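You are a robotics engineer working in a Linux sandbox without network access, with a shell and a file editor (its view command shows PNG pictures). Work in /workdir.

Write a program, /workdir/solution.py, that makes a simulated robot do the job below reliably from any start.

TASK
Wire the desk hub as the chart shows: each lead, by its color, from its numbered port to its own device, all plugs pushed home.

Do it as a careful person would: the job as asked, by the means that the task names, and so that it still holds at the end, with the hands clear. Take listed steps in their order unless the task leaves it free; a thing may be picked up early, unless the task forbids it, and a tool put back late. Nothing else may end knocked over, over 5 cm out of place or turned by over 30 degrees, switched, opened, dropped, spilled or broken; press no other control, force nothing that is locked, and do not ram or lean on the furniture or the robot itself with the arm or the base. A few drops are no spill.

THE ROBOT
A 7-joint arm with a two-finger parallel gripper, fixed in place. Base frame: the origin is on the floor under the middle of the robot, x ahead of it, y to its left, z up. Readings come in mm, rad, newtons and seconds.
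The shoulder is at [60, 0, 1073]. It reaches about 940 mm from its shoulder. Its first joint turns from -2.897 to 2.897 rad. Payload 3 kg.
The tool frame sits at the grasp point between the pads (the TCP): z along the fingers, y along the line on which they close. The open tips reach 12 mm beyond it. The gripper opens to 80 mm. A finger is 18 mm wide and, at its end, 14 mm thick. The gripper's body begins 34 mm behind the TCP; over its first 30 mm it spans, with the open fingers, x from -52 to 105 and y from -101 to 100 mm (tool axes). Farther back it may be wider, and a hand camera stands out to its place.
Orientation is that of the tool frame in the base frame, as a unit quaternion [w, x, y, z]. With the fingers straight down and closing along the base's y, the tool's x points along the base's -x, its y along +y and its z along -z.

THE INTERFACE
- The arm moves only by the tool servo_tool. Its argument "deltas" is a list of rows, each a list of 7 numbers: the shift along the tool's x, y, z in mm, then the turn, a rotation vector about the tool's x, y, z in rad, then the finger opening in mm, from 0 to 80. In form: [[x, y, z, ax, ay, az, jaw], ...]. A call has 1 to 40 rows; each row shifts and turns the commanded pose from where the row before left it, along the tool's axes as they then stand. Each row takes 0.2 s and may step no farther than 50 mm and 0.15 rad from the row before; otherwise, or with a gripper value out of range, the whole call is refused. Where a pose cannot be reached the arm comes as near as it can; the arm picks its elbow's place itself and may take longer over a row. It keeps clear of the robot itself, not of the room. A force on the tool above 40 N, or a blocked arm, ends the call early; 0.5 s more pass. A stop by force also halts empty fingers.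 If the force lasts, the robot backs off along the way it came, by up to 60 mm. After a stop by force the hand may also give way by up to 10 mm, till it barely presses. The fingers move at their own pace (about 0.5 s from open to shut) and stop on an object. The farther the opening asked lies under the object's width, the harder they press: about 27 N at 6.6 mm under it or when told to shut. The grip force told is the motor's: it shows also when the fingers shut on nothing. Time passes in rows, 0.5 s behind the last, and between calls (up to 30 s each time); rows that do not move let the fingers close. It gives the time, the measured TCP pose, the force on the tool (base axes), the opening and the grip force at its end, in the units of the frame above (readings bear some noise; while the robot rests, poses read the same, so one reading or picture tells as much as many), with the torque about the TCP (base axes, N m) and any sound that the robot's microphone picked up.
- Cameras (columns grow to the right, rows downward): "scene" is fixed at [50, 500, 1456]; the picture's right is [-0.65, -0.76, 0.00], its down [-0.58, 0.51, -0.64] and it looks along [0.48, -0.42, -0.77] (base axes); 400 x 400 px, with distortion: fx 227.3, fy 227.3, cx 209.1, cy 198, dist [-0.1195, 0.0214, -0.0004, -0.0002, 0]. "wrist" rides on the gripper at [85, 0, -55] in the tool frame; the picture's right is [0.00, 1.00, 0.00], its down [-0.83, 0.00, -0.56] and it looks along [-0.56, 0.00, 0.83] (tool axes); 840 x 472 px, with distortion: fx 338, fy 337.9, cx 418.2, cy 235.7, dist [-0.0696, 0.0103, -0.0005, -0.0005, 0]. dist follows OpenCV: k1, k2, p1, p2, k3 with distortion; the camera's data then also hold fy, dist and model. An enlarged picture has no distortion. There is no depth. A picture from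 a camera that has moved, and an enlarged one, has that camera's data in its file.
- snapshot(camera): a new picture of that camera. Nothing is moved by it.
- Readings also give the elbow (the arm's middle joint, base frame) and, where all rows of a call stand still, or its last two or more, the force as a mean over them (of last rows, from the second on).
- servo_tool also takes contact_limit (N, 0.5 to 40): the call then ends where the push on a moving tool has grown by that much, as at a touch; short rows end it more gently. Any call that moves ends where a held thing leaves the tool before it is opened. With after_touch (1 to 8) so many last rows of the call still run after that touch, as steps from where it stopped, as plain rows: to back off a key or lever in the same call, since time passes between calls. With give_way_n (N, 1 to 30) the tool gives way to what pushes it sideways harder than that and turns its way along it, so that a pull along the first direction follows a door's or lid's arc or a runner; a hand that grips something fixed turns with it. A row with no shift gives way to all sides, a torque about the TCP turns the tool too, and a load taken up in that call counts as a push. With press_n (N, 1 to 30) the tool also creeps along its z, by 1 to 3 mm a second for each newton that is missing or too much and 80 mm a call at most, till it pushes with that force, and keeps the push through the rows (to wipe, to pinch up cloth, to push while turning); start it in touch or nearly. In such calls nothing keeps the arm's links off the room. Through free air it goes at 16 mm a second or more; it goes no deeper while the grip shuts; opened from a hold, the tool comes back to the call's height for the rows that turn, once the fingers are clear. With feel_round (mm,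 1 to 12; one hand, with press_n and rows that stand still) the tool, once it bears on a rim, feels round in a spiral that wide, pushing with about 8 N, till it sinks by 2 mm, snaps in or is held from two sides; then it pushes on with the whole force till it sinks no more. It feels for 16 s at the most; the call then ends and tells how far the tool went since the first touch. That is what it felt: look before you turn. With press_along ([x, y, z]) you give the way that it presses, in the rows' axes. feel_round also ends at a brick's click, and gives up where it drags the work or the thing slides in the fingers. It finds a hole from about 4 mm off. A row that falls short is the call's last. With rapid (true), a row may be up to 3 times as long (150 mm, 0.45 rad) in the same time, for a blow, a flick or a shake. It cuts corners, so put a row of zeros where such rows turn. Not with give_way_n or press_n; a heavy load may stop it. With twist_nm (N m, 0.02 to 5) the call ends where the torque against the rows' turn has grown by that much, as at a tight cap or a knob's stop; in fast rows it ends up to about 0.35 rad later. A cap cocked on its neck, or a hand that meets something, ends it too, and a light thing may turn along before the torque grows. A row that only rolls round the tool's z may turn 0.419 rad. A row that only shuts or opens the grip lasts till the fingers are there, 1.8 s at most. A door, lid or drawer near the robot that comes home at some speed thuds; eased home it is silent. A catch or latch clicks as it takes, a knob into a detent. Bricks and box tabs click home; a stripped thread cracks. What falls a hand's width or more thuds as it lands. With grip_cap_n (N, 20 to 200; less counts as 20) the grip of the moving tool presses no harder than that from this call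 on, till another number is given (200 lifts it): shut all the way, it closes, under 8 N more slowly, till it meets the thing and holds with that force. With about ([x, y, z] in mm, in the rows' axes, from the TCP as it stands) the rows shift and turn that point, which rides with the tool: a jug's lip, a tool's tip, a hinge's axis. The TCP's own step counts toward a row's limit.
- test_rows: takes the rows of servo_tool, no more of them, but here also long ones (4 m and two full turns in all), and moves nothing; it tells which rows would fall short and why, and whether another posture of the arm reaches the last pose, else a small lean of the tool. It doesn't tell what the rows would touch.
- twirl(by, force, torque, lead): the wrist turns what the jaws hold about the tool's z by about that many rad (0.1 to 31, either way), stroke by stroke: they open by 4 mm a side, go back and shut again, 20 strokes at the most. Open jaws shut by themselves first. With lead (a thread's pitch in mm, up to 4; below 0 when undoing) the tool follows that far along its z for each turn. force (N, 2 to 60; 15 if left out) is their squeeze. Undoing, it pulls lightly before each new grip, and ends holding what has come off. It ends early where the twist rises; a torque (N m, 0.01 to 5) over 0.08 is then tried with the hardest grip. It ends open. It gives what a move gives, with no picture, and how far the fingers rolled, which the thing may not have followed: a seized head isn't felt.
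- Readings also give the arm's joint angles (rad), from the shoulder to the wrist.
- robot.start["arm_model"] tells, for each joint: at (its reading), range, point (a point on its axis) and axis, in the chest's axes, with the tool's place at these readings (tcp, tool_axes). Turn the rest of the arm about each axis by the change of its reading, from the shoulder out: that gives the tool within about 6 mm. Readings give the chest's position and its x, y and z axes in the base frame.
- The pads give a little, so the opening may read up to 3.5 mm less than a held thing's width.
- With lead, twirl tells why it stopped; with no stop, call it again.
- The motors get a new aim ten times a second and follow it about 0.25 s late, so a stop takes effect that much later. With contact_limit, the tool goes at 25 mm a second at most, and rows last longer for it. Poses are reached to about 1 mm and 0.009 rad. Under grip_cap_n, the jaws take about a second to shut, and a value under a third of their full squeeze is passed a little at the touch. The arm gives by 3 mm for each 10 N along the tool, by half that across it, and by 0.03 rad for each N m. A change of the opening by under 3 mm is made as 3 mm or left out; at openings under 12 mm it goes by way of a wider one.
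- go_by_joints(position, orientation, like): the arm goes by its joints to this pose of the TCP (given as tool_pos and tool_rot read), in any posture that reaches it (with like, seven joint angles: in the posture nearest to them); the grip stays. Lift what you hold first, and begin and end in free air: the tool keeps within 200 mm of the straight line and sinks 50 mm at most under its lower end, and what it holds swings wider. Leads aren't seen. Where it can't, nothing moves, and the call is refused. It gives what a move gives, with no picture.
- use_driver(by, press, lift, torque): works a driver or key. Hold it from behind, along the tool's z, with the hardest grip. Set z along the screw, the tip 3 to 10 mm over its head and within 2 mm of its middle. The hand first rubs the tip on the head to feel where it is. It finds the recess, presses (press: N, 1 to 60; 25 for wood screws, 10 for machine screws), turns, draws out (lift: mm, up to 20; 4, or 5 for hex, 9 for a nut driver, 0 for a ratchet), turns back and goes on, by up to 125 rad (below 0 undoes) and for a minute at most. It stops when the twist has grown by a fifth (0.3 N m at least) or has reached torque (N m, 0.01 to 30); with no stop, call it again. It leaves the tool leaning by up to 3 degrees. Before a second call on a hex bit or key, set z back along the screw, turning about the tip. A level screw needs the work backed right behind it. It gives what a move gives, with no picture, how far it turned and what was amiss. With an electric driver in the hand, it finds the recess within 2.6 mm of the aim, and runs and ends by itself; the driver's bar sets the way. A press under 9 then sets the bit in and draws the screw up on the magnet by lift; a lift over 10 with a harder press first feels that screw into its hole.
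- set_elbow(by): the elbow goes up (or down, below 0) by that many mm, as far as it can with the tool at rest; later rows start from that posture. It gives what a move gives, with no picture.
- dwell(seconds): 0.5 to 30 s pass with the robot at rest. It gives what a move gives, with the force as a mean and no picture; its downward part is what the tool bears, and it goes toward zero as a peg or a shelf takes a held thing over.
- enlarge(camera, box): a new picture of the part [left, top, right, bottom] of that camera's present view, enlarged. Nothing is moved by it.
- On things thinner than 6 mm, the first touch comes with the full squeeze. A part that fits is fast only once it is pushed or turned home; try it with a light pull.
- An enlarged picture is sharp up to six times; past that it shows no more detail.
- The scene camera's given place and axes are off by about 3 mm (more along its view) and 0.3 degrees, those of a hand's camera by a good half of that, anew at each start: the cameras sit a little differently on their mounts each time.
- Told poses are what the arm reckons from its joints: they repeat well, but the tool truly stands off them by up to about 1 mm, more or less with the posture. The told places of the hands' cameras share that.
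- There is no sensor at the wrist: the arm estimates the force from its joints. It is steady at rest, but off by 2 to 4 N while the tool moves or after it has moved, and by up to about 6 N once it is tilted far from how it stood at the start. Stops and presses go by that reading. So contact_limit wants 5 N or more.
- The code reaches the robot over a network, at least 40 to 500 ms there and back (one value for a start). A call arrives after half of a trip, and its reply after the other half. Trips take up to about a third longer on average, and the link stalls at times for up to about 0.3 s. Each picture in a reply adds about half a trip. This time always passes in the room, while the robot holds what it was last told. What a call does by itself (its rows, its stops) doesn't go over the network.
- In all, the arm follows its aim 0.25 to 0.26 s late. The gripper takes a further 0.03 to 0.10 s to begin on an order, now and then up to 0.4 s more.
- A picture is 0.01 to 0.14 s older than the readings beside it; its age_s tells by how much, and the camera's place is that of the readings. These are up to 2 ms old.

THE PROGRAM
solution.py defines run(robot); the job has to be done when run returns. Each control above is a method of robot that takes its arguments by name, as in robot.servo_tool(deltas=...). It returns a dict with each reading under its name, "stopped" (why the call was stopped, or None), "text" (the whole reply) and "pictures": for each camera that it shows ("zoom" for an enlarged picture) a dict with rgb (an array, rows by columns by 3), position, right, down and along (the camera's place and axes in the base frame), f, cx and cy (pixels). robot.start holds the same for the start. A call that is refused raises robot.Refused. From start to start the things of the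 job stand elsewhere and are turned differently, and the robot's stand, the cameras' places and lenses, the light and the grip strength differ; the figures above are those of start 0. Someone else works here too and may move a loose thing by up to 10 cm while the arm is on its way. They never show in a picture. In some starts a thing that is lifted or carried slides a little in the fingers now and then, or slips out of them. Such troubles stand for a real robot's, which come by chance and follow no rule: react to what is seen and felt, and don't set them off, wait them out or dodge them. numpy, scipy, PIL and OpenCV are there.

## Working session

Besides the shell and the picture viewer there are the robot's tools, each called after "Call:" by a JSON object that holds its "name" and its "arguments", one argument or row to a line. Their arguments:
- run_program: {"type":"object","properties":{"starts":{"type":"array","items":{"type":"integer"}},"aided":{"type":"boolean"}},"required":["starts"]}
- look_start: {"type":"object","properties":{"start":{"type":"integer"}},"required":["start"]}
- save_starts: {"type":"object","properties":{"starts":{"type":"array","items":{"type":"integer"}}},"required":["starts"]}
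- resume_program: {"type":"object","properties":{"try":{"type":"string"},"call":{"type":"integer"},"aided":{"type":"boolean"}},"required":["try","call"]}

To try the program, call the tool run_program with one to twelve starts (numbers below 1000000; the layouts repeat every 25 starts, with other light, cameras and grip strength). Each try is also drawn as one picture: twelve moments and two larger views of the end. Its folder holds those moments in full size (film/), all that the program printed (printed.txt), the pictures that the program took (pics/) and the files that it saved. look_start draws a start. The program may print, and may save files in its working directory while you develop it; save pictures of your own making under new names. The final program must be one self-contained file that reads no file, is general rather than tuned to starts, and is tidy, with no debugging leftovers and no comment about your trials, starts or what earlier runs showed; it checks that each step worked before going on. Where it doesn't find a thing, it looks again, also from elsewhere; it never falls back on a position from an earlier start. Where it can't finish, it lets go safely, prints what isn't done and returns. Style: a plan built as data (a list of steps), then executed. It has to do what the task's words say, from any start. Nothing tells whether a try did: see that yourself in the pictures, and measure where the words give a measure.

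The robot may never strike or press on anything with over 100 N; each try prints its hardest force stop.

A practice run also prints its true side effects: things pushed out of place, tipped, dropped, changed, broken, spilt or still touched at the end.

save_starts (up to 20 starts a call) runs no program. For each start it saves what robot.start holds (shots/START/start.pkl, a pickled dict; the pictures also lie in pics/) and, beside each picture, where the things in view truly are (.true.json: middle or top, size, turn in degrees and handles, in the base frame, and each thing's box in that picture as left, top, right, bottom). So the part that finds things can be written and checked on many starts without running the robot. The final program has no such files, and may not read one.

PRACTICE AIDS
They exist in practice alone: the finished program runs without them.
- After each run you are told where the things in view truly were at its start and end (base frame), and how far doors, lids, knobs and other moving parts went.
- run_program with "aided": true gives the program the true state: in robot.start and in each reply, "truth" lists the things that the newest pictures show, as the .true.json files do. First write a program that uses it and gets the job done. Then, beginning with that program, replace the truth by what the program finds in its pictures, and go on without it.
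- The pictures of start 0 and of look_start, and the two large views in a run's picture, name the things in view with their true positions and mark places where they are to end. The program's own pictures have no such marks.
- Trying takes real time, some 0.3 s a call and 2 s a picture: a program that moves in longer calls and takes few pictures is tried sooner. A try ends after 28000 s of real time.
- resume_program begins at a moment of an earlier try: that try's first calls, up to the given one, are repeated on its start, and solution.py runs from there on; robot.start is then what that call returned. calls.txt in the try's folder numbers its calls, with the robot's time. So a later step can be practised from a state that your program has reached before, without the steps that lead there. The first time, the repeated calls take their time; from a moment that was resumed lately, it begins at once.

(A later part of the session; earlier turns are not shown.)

```bash
cd /workdir && wc -l src/* && cat src/a_base.py src/e_arm.py
```

```text
  218 src/a_base.py
   58 src/b2_fit.py
   31 src/b_rig.py
   62 src/c_chart.py
   36 src/d2_hand.py
  105 src/d3_map.py
  194 src/d_leads.py
  151 src/e_arm.py
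  221 src/f_grip.py
  563 src/g_job.py
  113 src/z_dev.py
 1752 total
"""Wire the desk hub as its chart shows, with the hand camera and a two-finger gripper."""
import re
from collections import Counter, defaultdict
from copy import copy
from dataclasses import dataclass, replace
from itertools import combinations, permutations, product

import cv2
import numpy as np
from scipy import ndimage
from scipy.optimize import least_squares, linear_sum_assignment, minimize
from scipy.spatial.transform import Rotation

UP = np.array([0.0, 0.0, 1.0])
SHOULDER = np.array([60.0, 0.0, 1073.0])
WRIST_BACK, WRIST_ASIDE = 207.0, 88.0  # The wrist's centre, behind the TCP and off the tool's axis.
UPPER_ARM, FOREARM = 326.6, 392.8
MOST_WRIST_BEND = 0.33  # How far the tool can point outward from the forearm's line.
LEAST_STRETCH, MOST_STRETCH = 270.0, 692.0  # Its usable distance from the shoulder.
MOST_AZIMUTH = 1.88  # Farther to the left stands the robot's camera mast.
# Azimuth, radius, height and tilt of the hand on its way from behind that mast over its top.
WAY_OVER_MAST = [(2.4, 450, 1120, 10), (2.85, 450, 1150, 15), (2.85, 350, 1760, 110), (1.7, 350, 1760, 110),
                 (1.3, 450, 1450, 60), (1.3, 400, 1063, 10)]
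DESK_Z = 740.0  # Usual desk height; refined from the sockets.

# The hub and its devices stand in a row with their faces in one plane. Rig axes, in mm:
# x into the faces, y to the left, z up from the desk, the origin under the hub's face.
SOCKET_Z = 36.0
BOX_DEPTH = 66.0
HUB_HALF_WIDTH, HUB_HEIGHT, DEVICE_HALF_WIDTH = 110.0, 72.0, 35.0
DIGIT_ROW_X = 14.0
WORK_LOW, WORK_HIGH = (-350.0, -381.0), (0.0, 520.0)  # Corners of the part of the desk that is searched.

BODY_LENGTH, PLUG_HEIGHT, RELIEF_LENGTH, CORD_LENGTH = 29.5, 11.0, 14.0, 370.0
PLUG_WIDTHS = {"wide": 17.0, "small": 14.0}
MAP_CELL, MAP_HEIGHTS = 1.5, np.array([2.0, 5, 8, 11, 14, 18, 22, 26, 30, 34, 38])
CORD_STEP = 5.0

# The chart leans back behind the hub. Its lines run from a row of device tiles, in the order
# in which the devices stand, down to a dark bar with the port numbers.
CHART_LEAN = np.radians(14)
CHART_BAR = (126.0, 147.0, 24.0)  # Half width, height of its middle, half height.
CHART_PORT_ENDS, CHART_DEVICE_ENDS = (42.0, 179.0), (67.3, 247.0)  # Pitch and height of the line ends.

HUES = dict(zip(("red", "orange", "yellow", "green", "blue"), np.radians([2.5, 22.5, 46.5, 128, -138])))
SATURATIONS = dict(zip(HUES, (0.6, 0.6, 0.6, 0.42, 0.52)))
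COLORS = [*HUES, "white"]

PAD_GIVE = 0.8  # The opening reads so much less than a held plug's width.
CARRY_Z = 88.0  # The TCP's height while it carries a plug over the other cords.
HIGH_Z = 190.0  # Its height where the trailing cord would sweep other plugs along.
ASIDE_Z = 30.0  # Its height while it sets a plug aside.
SLIDE_SHARE = 0.82  # How much of the fingers' way a plug follows when they press on its top.
TUG = 9.0  # The most, in newtons, that a cord is pulled.
CORD_OPENING = 16.0
TILTS = (4, 9, 14, 20, 25, 29)  # Of the fingers on a plug, in degrees.

CAMERA_PLACE = np.array([85.0, 0.0, -55.0])  # In tool axes.
MOUNT_SPREAD = np.array([1.5, 1.5, 2.5, 0.003, 0.003, 0.003])  # Doubt about the camera's seat, in its axes.
HAND_BOX = [300, 260, 540, 440]  # The part of the wrist picture that shows a held plug.
EDGE_BLOOM = 0.4  # A held plug's edges show so much too high.
FINGER_BAND = 0.24  # Tangent of the angle below the wrist camera's axis where the fingertips begin.


@dataclass(frozen=True)
class Socket:
    name: str
    y: float
    size: tuple  # Width and height of the dark opening.
    box_height: float
    end: str  # Which plug of a lead it takes.
    tip: float  # Length of that plug's metal tip.

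    @property
    def centre(self):
        return np.array([0.0, self.y, SOCKET_Z])

    @property
    def plug_width(self):
        return PLUG_WIDTHS[self.end]


PORTS = [Socket(f"port {n}", 119.0 - 34 * n, (12.6, 5.0), HUB_HEIGHT, "wide", 9.0) for n in range(1, 7)]
DEVICES = [
    Socket("DRIVE", 341.0, (9.4, 3.8), 105.0, "small", 6.5),
    Socket("CARDS", 253.0, (9.4, 3.8), 70.0, "small", 6.5),
    Socket("LIGHT", 165.0, (6.4, 6.4), 82.0, "small", 10.0),
    Socket("MIC", -165.0, (9.4, 3.8), 77.0, "small", 6.5),
    Socket("VIDEO", -253.0, (9.4, 3.8), 70.0, "small", 6.5),
    Socket("FAN", -341.0, (6.4, 6.4), 125.0, "small", 10.0),
]
SOCKETS = PORTS + DEVICES
BOXES = [(0.0, HUB_HALF_WIDTH, HUB_HEIGHT)] + [(d.y, DEVICE_HALF_WIDTH, d.box_height) for d in DEVICES]


# ---------------------------------------------------------------- geometry


def turn_about(axis, angle):
    return Rotation.from_rotvec(np.eye(3)[axis] * angle).as_matrix()


def wrap(angle):
    return (angle + np.pi) % (2 * np.pi) - np.pi


def heading(vectors):
    return np.arctan2(vectors[..., 1], vectors[..., 0])


def unit(yaws):
    return np.stack([np.cos(yaws), np.sin(yaws)], -1)


def grid(*axes):
    return np.stack(np.meshgrid(*axes, indexing="ij"), -1)


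@dataclass(frozen=True)
class Pose:
    p: np.ndarray
    R: np.ndarray

    def __matmul__(self, other):
        return Pose(self.p + self.R @ other.p, self.R @ other.R)

    def inverse(self):
        return Pose(-self.R.T @ self.p, self.R.T)

    def apply(self, points):
        return np.asarray(points, float) @ self.R.T + self.p

    def shifted(self, x=0.0, y=0.0, z=0.0):
        return Pose(self.p + [x, y, z], self.R)

    @property
    def yaw(self):
        return np.arctan2(-self.R[0, 1], self.R[1, 1])


def level_pose(p, yaw=0.0):
    return Pose(np.array(p, float), turn_about(2, yaw))


def small_pose(values):
    return Pose(np.array(values[:3], float), Rotation.from_rotvec(values[3:6]).as_matrix())


STILL = level_pose([0, 0, 0])


def hand_pose(p, yaw=0.0, tilt=0.0):
    """Fingers down and leaning toward the heading yaw by tilt degrees, the camera behind them."""
    return Pose(np.array(p, float), turn_about(2, yaw) @ turn_about(1, np.pi - np.radians(tilt)))


def hand_round_base(azimuth, radius, height, tilt):
    return hand_pose([SHOULDER[0] + radius * np.cos(azimuth), radius * np.sin(azimuth), height], azimuth, tilt)


class View:
    """A picture with its camera."""

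    def __init__(self, picture):
        self.rgb = np.asarray(picture["rgb"], np.float32)
        axes = np.array([picture["right"], picture["down"], picture["along"]], float).T
        self.pose = Pose(np.array(picture["position"], float), Rotation.from_matrix(axes).as_matrix())
        self.focal = np.array([picture["f"], picture.get("fy", picture["f"])], float)
        self.centre = np.array([picture["cx"], picture["cy"]], float)
        self.dist = np.array(picture.get("dist", np.zeros(5)), float)

    def project(self, points):
        """Pixels of points; those behind the camera or far off its axis land outside the picture."""
        q = (np.asarray(points, float) - self.pose.p) @ self.pose.R
        depth = np.maximum(q[..., 2], 1e-3)
        x, y = np.clip(q[..., 0] / depth, -9, 9), np.clip(q[..., 1] / depth, -9, 9)
        k1, k2, p1, p2, k3 = self.dist
        r2 = x * x + y * y
        gain = 1 + r2 * (k1 + r2 * (k2 + r2 * k3))
        u = x * gain + 2 * p1 * x * y + p2 * (r2 + 2 * x * x)
        v = y * gain + p1 * (r2 + 2 * y * y) + 2 * p2 * x * y
        pixels = np.stack([u, v], -1) * self.focal + self.centre
        return np.where((r2 < 4)[..., None], pixels, -1e3)

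    def rays(self, pixels):
        flat = (np.asarray(pixels, float).reshape(-1, 1, 2) - self.centre) / self.focal
        ideal = cv2.undistortPoints(flat, np.eye(3), self.dist)[:, 0]
        return (np.c_[ideal, np.ones(len(ideal))] @ self.pose.R.T).reshape(np.shape(pixels)[:-1] + (3,))

    def inside(self, pixels):
        rows, cols = self.rgb.shape[:2]
        return ((pixels >= 0) & (pixels <= [cols - 1, rows - 1])).all(-1)

    def clear(self, pixels):
        """Which pixels lie in the picture and short of the band that the fingers reach into."""
        return self.inside(pixels) & (pixels[..., 1] < self.centre[1] + FINGER_BAND * self.focal[1])

    def moved(self, frame=None, mount=None):
        """The same picture in another frame, or with its camera corrected in its own axes."""
        view = copy(self)
        view.pose = (frame or STILL).inverse() @ self.pose @ (mount or STILL)
        return view

    def sample(self, points, image=None):
        return sample(self.rgb if image is None else image, self.project(points))

    def log_gray(self, blur=0.6):
        return np.log(cv2.GaussianBlur(self.rgb.mean(2), (0, 0), blur) + 6)


def sample(image, pixels, method=cv2.INTER_LINEAR):
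    """Values of an image at an array of sub-pixel places; zero outside it."""
    flat = pixels.reshape(-1, 2).astype(np.float32)
    count, cols = len(flat), 4096
    padded = np.zeros((-(-count // cols) * cols, 2), np.float32)
    padded[:count] = flat
    values = cv2.remap(image, padded.reshape(-1, cols, 2), None, method)
    return values.reshape(-1, *image.shape[2:])[:count].reshape(pixels.shape[:-1] + image.shape[2:])


# ---------------------------------------------------------------- the arm


def between(a, b, share):
    spin = Rotation.from_matrix(b.R @ a.R.T).as_rotvec()
    return Pose(a.p + share * (b.p - a.p), Rotation.from_rotvec(share * spin).as_matrix() @ a.R)


def apart(a, b):
    """Distance and angle between two poses."""
    return np.linalg.norm(a.p - b.p), Rotation.from_matrix(a.R @ b.R.T).magnitude()


class Arm:
    """Absolute moves and pictures, in a frame of choice, on top of the robot's relative rows."""

    def __init__(self, robot):
        self.robot = robot
        self.reading = robot.start
        self.frame, self.mount = STILL, STILL
        self.jaw = float(np.clip(robot.start["width"], 0, 80))
        self.sounds = Counter()
        self._aim = self._measured()  # Estimate of the commanded pose, in the base frame.

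    def _measured(self):
        w, x, y, z = self.reading["tool_rot"]
        return Pose(np.array(self.reading["tool_pos"], float), Rotation.from_quat([x, y, z, w]).as_matrix())

    @property
    def pose(self):
        return self.frame.inverse() @ self._measured()

    @property
    def aim(self):
        return self.frame.inverse() @ self._aim

    @property
    def force(self):
        return self.frame.R.T @ np.array(self.reading["force"], float)

    @property
    def width(self):
        return self.reading["width"]

    def _shoulder_from_wrist(self, pose):
        """How far the shoulder would be behind the wrist along the tool's axis, and off that axis."""
        *across, along = (self.frame @ pose).inverse().apply(SHOULDER)
        return -along - WRIST_BACK, np.hypot(*across) - WRIST_ASIDE

    def stretch(self, pose):
        return np.hypot(*self._shoulder_from_wrist(pose))

    def reaches(self, pose, spare=0.0):
        """Whether the arm gets to a pose with its elbow up, clear of the mast and of its wrist's stops."""
        hand, stretch = self.frame @ pose, self.stretch(pose)
        if not LEAST_STRETCH < stretch < MOST_STRETCH - spare:
            return False
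        behind, aside = self._shoulder_from_wrist(pose)
        forearm = np.arccos((FOREARM ** 2 + stretch ** 2 - UPPER_ARM ** 2) / (2 * FOREARM * stretch))
        azimuth = heading(hand.apply([0, 0, -WRIST_BACK]) - SHOULDER)
        return (forearm - np.arctan2(aside, behind) < MOST_WRIST_BEND and azimuth < MOST_AZIMUTH
                and -2.6 < wrap(azimuth - hand.yaw) < 1.9)

    def _take(self, reading):
        self.reading = reading
        self.sounds.update(re.findall("snap|pop", str(reading.get("heard"))))
        if reading["stopped"]:
            self._aim = self._measured()
        return not reading["stopped"]

    def push(self, *poses, step=30.0, **options):
        """Command a path once, in rows of at most step mm; False if it was stopped."""
        rows = []
        for pose in poses:
            start, goal = self._aim, self.frame @ pose
            distance, angle = apart(start, goal)
            count = int(max(distance / step, angle / 0.1)) + 1
            for i in range(count):
                row = between(start, goal, i / count).inverse() @ between(start, goal, (i + 1) / count)
                rows.append([*row.p, *Rotation.from_matrix(row.R).as_rotvec(), self.jaw])
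            self._aim = goal
        rows = np.array(rows).tolist()
        return all(self._take(self.robot.servo_tool(deltas=rows[i:i + 40], **options)) for i in range(0, len(rows), 40))

    def move(self, *poses, within=3.0, **options):
        """Follow a free path; True if the tool ends within so many mm of its last pose."""
        for path in (poses, poses[-1:], poses[-1:]):
            if not self.push(*path, **options):
                return False
            distance, angle = apart(self.pose, poses[-1])
            self._aim = between(self._aim, self._measured(), 1.0 if distance > 1.6 or angle > 0.02 else 0.4)
            if distance <= within and angle <= 0.03:
                return True
        return False

    def hop(self, hand):
        """Go by the joints to a base-frame pose, with the elbow up if that can be; False if there is no way."""
        azimuth = heading(hand.p - SHOULDER)
        like = [azimuth, 0.3, 0.0, 2.2, 0.0, 0.7, np.clip(wrap(azimuth - hand.yaw + 0.75) - 0.75, -3.5, 2.0)]
        x, y, z, w = Rotation.from_matrix(hand.R).as_quat()
        for posture in ({"like": like}, {}):
            try:
                self._take(self.robot.go_by_joints(position=hand.p.tolist(), orientation=[w, x, y, z], **posture))
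            except self.robot.Refused:
                continue
            self._aim = self._measured()
            return True
        return False

    def travel(self, pose):
        """Go through free air, in hops short enough to stay near the straight line; True if it got there."""
        start, goal = self._measured(), self.frame @ pose
        distance, angle = apart(start, goal)
        count = int(max(distance / 240, angle / 1.0)) + 1
        for i in range(count):
            hand = between(start, goal, (i + 1) / count)
            if not self.hop(hand):
                self.move(self.frame.inverse() @ hand)
        return apart(self.pose, pose)[0] < 5

    def leave_mast(self):
        """An arm that starts far to the left may have its forearm behind the mast, and must then go over it."""
        if heading(self._measured().p - SHOULDER) > 1.75 and not self.hop(hand_round_base(1.6, 430, 1070, 10)):
            for waypoint in WAY_OVER_MAST:
                self.hop(hand_round_base(*waypoint))

    def feel_round(self, force):
        """Press toward the faces and feel for a hole."""
        along = (self.aim.R.T @ [1, 0, 0]).tolist()
        self._take(self.robot.servo_tool(deltas=[[0, 0, 0, 0, 0, 0, self.jaw]] * 5, press_n=force, press_along=along,
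                                         feel_round=4.5))

    def wipe(self, pose, force):
        """Go to a pose while pressing down with a force."""
        self.push(pose, step=4, press_n=force, press_along=(self.aim.R.T @ -UP).tolist())
        self._aim = self._measured()

    def set_jaw(self, opening):
        self.jaw = float(opening)
        self.push(self.aim)

    def picture(self, box=None):
        """A base-frame view of the wrist camera, enlarged if a box is given."""
        if box is None:
            return View(self.robot.snapshot(camera="wrist")["pictures"]["wrist"])
        return View(self.robot.enlarge(camera="wrist", box=box)["pictures"]["zoom"])

    def look(self, box=None):
        return self.picture(box).moved(self.frame, self.mount)
```

```bash
cd /workdir && cat src/f_grip.py
```

```text
# ---------------------------------------------------------------- choosing a grip


@dataclass(frozen=True)
class Hold:
    """Where the TCP is in a plug's axes: so far behind its front, so far above its axis, tilted by degrees."""
    back: float
    above: float
    tilt: float
    yaw: float = 0.0

    @property
    def hand(self):
        return hand_pose([-self.back, 0, self.above], self.yaw, self.tilt)


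def deepest(tilt):
    """The TCP's height with the fingertips just over the desk."""
    return 12 * np.cos(np.radians(tilt)) + 9 * abs(np.sin(np.radians(tilt))) + 0.9


def low_hold(back, tilt, yaw=0.0):
    return Hold(back, deepest(tilt) - PLUG_HEIGHT / 2, tilt, yaw)


def on_desk(pose):
    return level_pose([*pose.p[:2], PLUG_HEIGHT / 2], pose.yaw)


def hand_points(opening):
    """Points all over the hand and between its fingers, in tool axes."""
    parts = [grid([-20, -10, 0, 10, 20], np.linspace(-101, 101, 21), [-34, -50, -66, -82]),
             grid([-52, -40, -27], [-17, 0, 17], [-45, -57, -70, -82]),
             grid([-44, 44], [-44, 0, 44], [-108, -135, -160]),
             grid([77, 95, 107], [-12, 12], [-48, -77])]
    for z, outer in ((12, 14), (2, 14), (-8, 15), (-16, 24), (-24, 34), (-32, 42)):
        parts.append(grid([-9, 0, 9], np.linspace(-1, 1, 9) * (opening / 2 + outer), [z]))
    return np.vstack([part.reshape(-1, 3) for part in parts])


def clearance(hand, opening, seated=()):
    """The hand's least distance from the boxes and from the plugs that sit in these sockets."""
    x, y, z = hand.apply(hand_points(opening)).T
    gaps = [np.max([-x, np.abs(y - middle) - half, z - height], 0) for middle, half, height in BOXES]
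    gaps += [np.max([-x - 45, np.abs(y - s.y) - s.plug_width / 2, z - SOCKET_Z - 6], 0) + 2 for s in seated]
    return np.min(gaps)


def has_access(arm, hand, opening, seated):
    """Whether the hand can come straight down to a pose."""
    return arm.reaches(hand) and all(clearance(hand.shifted(z=z), opening, seated) >= 4 for z in (0, 15, 30))


def crowding(hand, opening, clutter):
    """How much of the clutter the fingers would meet or come close to on their way down to a pose."""
    tips = level_pose(hand.apply([0, 0, 12]), hand.yaw)
    x, y, z = tips.inverse().apply(clutter).T
    lean = -z * (tips.R[:, 0] @ hand.R[:, 2])
    lengthwise = np.maximum(x - np.maximum(lean, 0), np.minimum(lean, 0) - x) - 9
    gaps = np.maximum(lengthwise, np.abs(y) - opening / 2 - np.interp(z, [20, 44], [14, 42]))
    return np.interp(gaps, [-1, 0, 5], [1, 0.3, 0]).sum() * MAP_CELL ** 2 / 10


def seat_pose(arm, socket, hold):
    """A plug's pose in a socket, or None where the hand can't put it there with this hold.

    A round plug is rolled about its axis where that brings it within reach.
    """
    for roll in range(0, 31, 2) if socket.size[0] == socket.size[1] else [0]:
        seat = Pose(socket.centre, turn_about(0, np.sign(socket.y) * np.radians(roll)))
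        if arm.stretch(seat.shifted(x=3) @ hold.hand) < MOST_STRETCH:
            fits = hold.tilt < 35 and clearance(level_pose(socket.centre) @ hold.hand, socket.plug_width) >= 3
            return seat if fits else None
    return None


def can_take(arm, plug_pose, socket, seated=()):
    """Whether a plug that lies free at this pose can be gripped so that it goes into its socket."""
    holds = (low_hold(back, tilt) for back, tilt in product((20, 28), TILTS))
    return any(has_access(arm, plug_pose @ hold.hand, 24, seated) and seat_pose(arm, socket, hold) for hold in holds)


def grip_options(width):
    """Each hold and opening for a plug, with what it costs on a bare desk."""
    for back, tilt, degrees, gap in product((15, 17, 20, 23, 26, 28, 30), TILTS, (0, -12, 12, -26, 26), (6, 10, 14)):
        cost = abs(back - 20) * (1 + abs(degrees) / 26) / 5 + abs(tilt - 20) / 10 + abs(degrees) / 6 + (14 - gap) / 8
        yaw = np.radians(degrees)
        yield cost, low_hold(back, tilt, yaw), (width + 18 * abs(np.sin(yaw))) / np.cos(yaw) + gap


def choose_grip(arm, plug_pose, width, clutter, seated, suits):
    """The best hold on a loose plug that suits its purpose, with its opening and crowding, which is endless if none does."""
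    grips = [(cost, hold, opening, crowding(plug_pose @ hold.hand, opening, clutter))
             for cost, hold, opening in grip_options(width)]
    for _, hold, opening, crowd in sorted(grips, key=lambda grip: grip[0] + 3 * grip[3]):
        if suits(replace(hold, yaw=0.0)) and has_access(arm, plug_pose @ hold.hand, opening, seated):
            return hold, opening, crowd
    return None, 0.0, np.inf


def is_covered(plug, hold, clutter):
    """Whether a cord lies over the plug in front of the fingers."""
    x, y, _ = plug.pose.inverse().apply(clutter).T
    return ((x > -hold.back) & (x < 10) & (np.abs(y) < plug.width / 2)).sum() > 3


# ---------------------------------------------------------------- freeing a plug


@dataclass(frozen=True)
class Shift:
    """A way to move a plug that can't well be gripped: where the hand takes hold and where it lets go."""
    cost: float
    start: Pose
    end: Pose


def place_costs(desk, middles):
    """How ill a plug with its middle at these places, whichever way it points, could be taken."""
    x, y = np.moveaxis(middles, -1, 0)
    astray = np.max([x + 120, -250 - x, -320 - y, y - 400], 0)
    taut = np.maximum(desk.span(middles) - CORD_LENGTH + 20, 0)
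    return np.maximum(48 - desk.room(middles), 0) ** 2 / 60 + np.maximum(astray, 0) / 3 + taut ** 2 / 200


def free_place(arm, desk, socket, hold, seated):
    """A good place near its socket to lay a held plug down, or None."""
    middles = grid(np.arange(-230, -90, 10), np.arange(-320, 401, 10)).reshape(-1, 2)
    costs = place_costs(desk, middles) + np.linalg.norm(middles - socket.centre[:2], axis=1) / 80
    places = (pose_about([*middle, PLUG_HEIGHT / 2], 0) for middle in middles[np.argsort(costs)[:80]])
    return next((place for place in places if has_access(arm, place @ hold.hand, 28, seated)), None)


def crossings(desk, starts, ends, margin):
    """For what length straight ways come within a margin of the other leads."""
    ways = starts + (ends - starts) * np.linspace(0, 1, 40)[:, None, None]
    seen = (ways > WORK_LOW).all(-1)
    return ((desk.room(ways) < margin) & seen).mean(0) * np.linalg.norm(ends - starts, axis=-1)


def repeat_cost(place, tried):
    return sum(4 * np.exp(-np.sum((old - place) ** 2) / 300) for old in tried)


def hand_on_top(point, yaw, tilt):
    """The hand with its fingertips, or their lowest edge if it is tilted, on a point."""
    ahead = 12 * np.sin(np.radians(tilt)) - 9 * np.sign(tilt) * np.cos(np.radians(tilt))
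    return hand_pose([*point[:2] - ahead * unit(yaw), point[2] + deepest(tilt) - 0.9], yaw, tilt)


def choose_slide(arm, desk, socket, seated, tried, limit):
    """The best way to press on a plug's top and slide it to a freer place; None if none costs less than the limit."""
    pose, clutter = desk.plug.pose, desk.round_plug()
    middle, across = middle_of(pose)[:2], pose.yaw - np.copysign(np.pi / 2, pose.yaw)
    presses = []
    for offset, yaw, tilt in product((0, -9, 9), (pose.yaw, across, 0), (0, 12, 24, -12)):
        hand = hand_on_top(pose.apply([offset - BODY_LENGTH / 2, 0, PLUG_HEIGHT / 2]), yaw, tilt)
        if has_access(arm, hand, 0, seated):
            crowd = crowding(hand, -4, clutter[clutter[:, 2] > PLUG_HEIGHT - 1])
            presses.append((abs(offset) / 9 + abs(tilt) / 24 + crowd / 2 + repeat_cost(middle, tried), hand))
    shifts = grid(*[np.arange(-100, 101, 10)] * 2).reshape(-1, 2)
    distances, ends = np.linalg.norm(shifts, axis=1), middle + shifts
    tips = pose.apply([[4, 0, 0], [-BODY_LENGTH, 0, 0]])[:, :2]
    costs = place_costs(desk, ends) + distances / 40 + sum(crossings(desk, tip, tip + shifts, 7) for tip in tips) / 12
    possible = (distances > 15) & (crossings(desk, middle, ends, min(desk.room(middle) - 2, 12)) == 0)
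    best = None
    for cost, shift in sorted(zip(costs[possible], shifts[possible]), key=lambda option: option[0]):
        for press_cost, hand in sorted(presses, key=lambda press: press[0]):
            if cost + press_cost >= limit or not can_take(arm, on_desk(pose).shifted(*shift), socket, seated):
                break
            end = hand.shifted(*shift / SLIDE_SHARE)
            if has_access(arm, end, 0, seated):
                limit, best = cost + press_cost, Shift(cost + press_cost, hand, end)
    return best


def hand_on_cord(place, yaw, tilt):
    return hand_pose([*place - 12 * np.sin(np.radians(tilt)) * unit(yaw), deepest(tilt)], yaw, tilt)


def pull_options(desk, cord, index, middle):
    """Where a cord, held at one of its places, may be drawn: the cost, the end of the way and the plug's turn.

    The plug, with its middle at the given place, trails like a rod.
    """
    shifts = grid(*[np.arange(-232.5, 233, 15)] * 2).reshape(-1, 2)
    distances, ends, rod = np.linalg.norm(shifts, axis=1), cord[index] + shifts, middle - cord[index]
    length = np.linalg.norm(rod)
    skew = wrap(heading(rod) - heading(-shifts))
    turns = 2 * np.arctan(np.tan(skew / 2) * np.exp(-distances / length)) - skew
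    middles = ends + length * unit(heading(rod) + turns)
    slack = CORD_LENGTH - index * CORD_STEP - desk.span(ends)
    costs = (place_costs(desk, middles) + distances / 40 + np.abs(skew) + np.maximum(60 - slack, 0) / 10
             + crossings(desk, cord[index], ends, 20) / 10 + crossings(desk, middle, middles, 6) / 15)
    possible = ((np.abs(skew) < 1.8) & (distances > 35) & (ends[:, 0] < -60) & (crossings(desk, cord[index], ends, 12) == 0)
                & ((slack > 25) | (desk.span(ends) < desk.span(cord[index]))))
    return [(costs[i], ends[i], turns[i]) for i in np.argsort(costs) if possible[i]][:25]


def choose_pull(arm, desk, plug_pose, cord, seated, tried, limit):
    """The best way to free a plug by pulling its cord; None if none costs less than the limit."""
    best = None
    for index in range(3, min(len(cord) - 2, 45), 2):
        place, along = cord[index], heading(cord[index - 2] - cord[index + 2])
        clutter = desk.round_cord(cord[max(index - 7, 0):index + 8])
        hands = [hand_on_cord(place, yaw, tilt) for tilt in (0, 12, -12) for yaw in (along, along + np.pi)]
        hands = [hand for hand in hands if has_access(arm, hand, CORD_OPENING, seated)]
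        if not hands or not desk.lies_flat(place):
            continue
        base = index / 8 + 3 * crowding(hands[0], CORD_OPENING + 6, clutter) + repeat_cost(place, tried)
        for cost, end, turn in pull_options(desk, cord, index, middle_of(plug_pose)[:2]) if base < limit else ():
            if base + cost >= limit:
                break
            pulls = (Shift(base + cost, hand, hand_on_cord(end, hand.yaw + turn, tilt))
                     for tilt in (0, 14, -14, -25) for hand in hands if max(abs(hand.yaw), abs(hand.yaw + turn)) < 2.2)
            pull = next((pull for pull in pulls if has_access(arm, pull.end, CORD_OPENING, seated)), None)
            if pull:
                limit, best = pull.cost, pull
    return best
```

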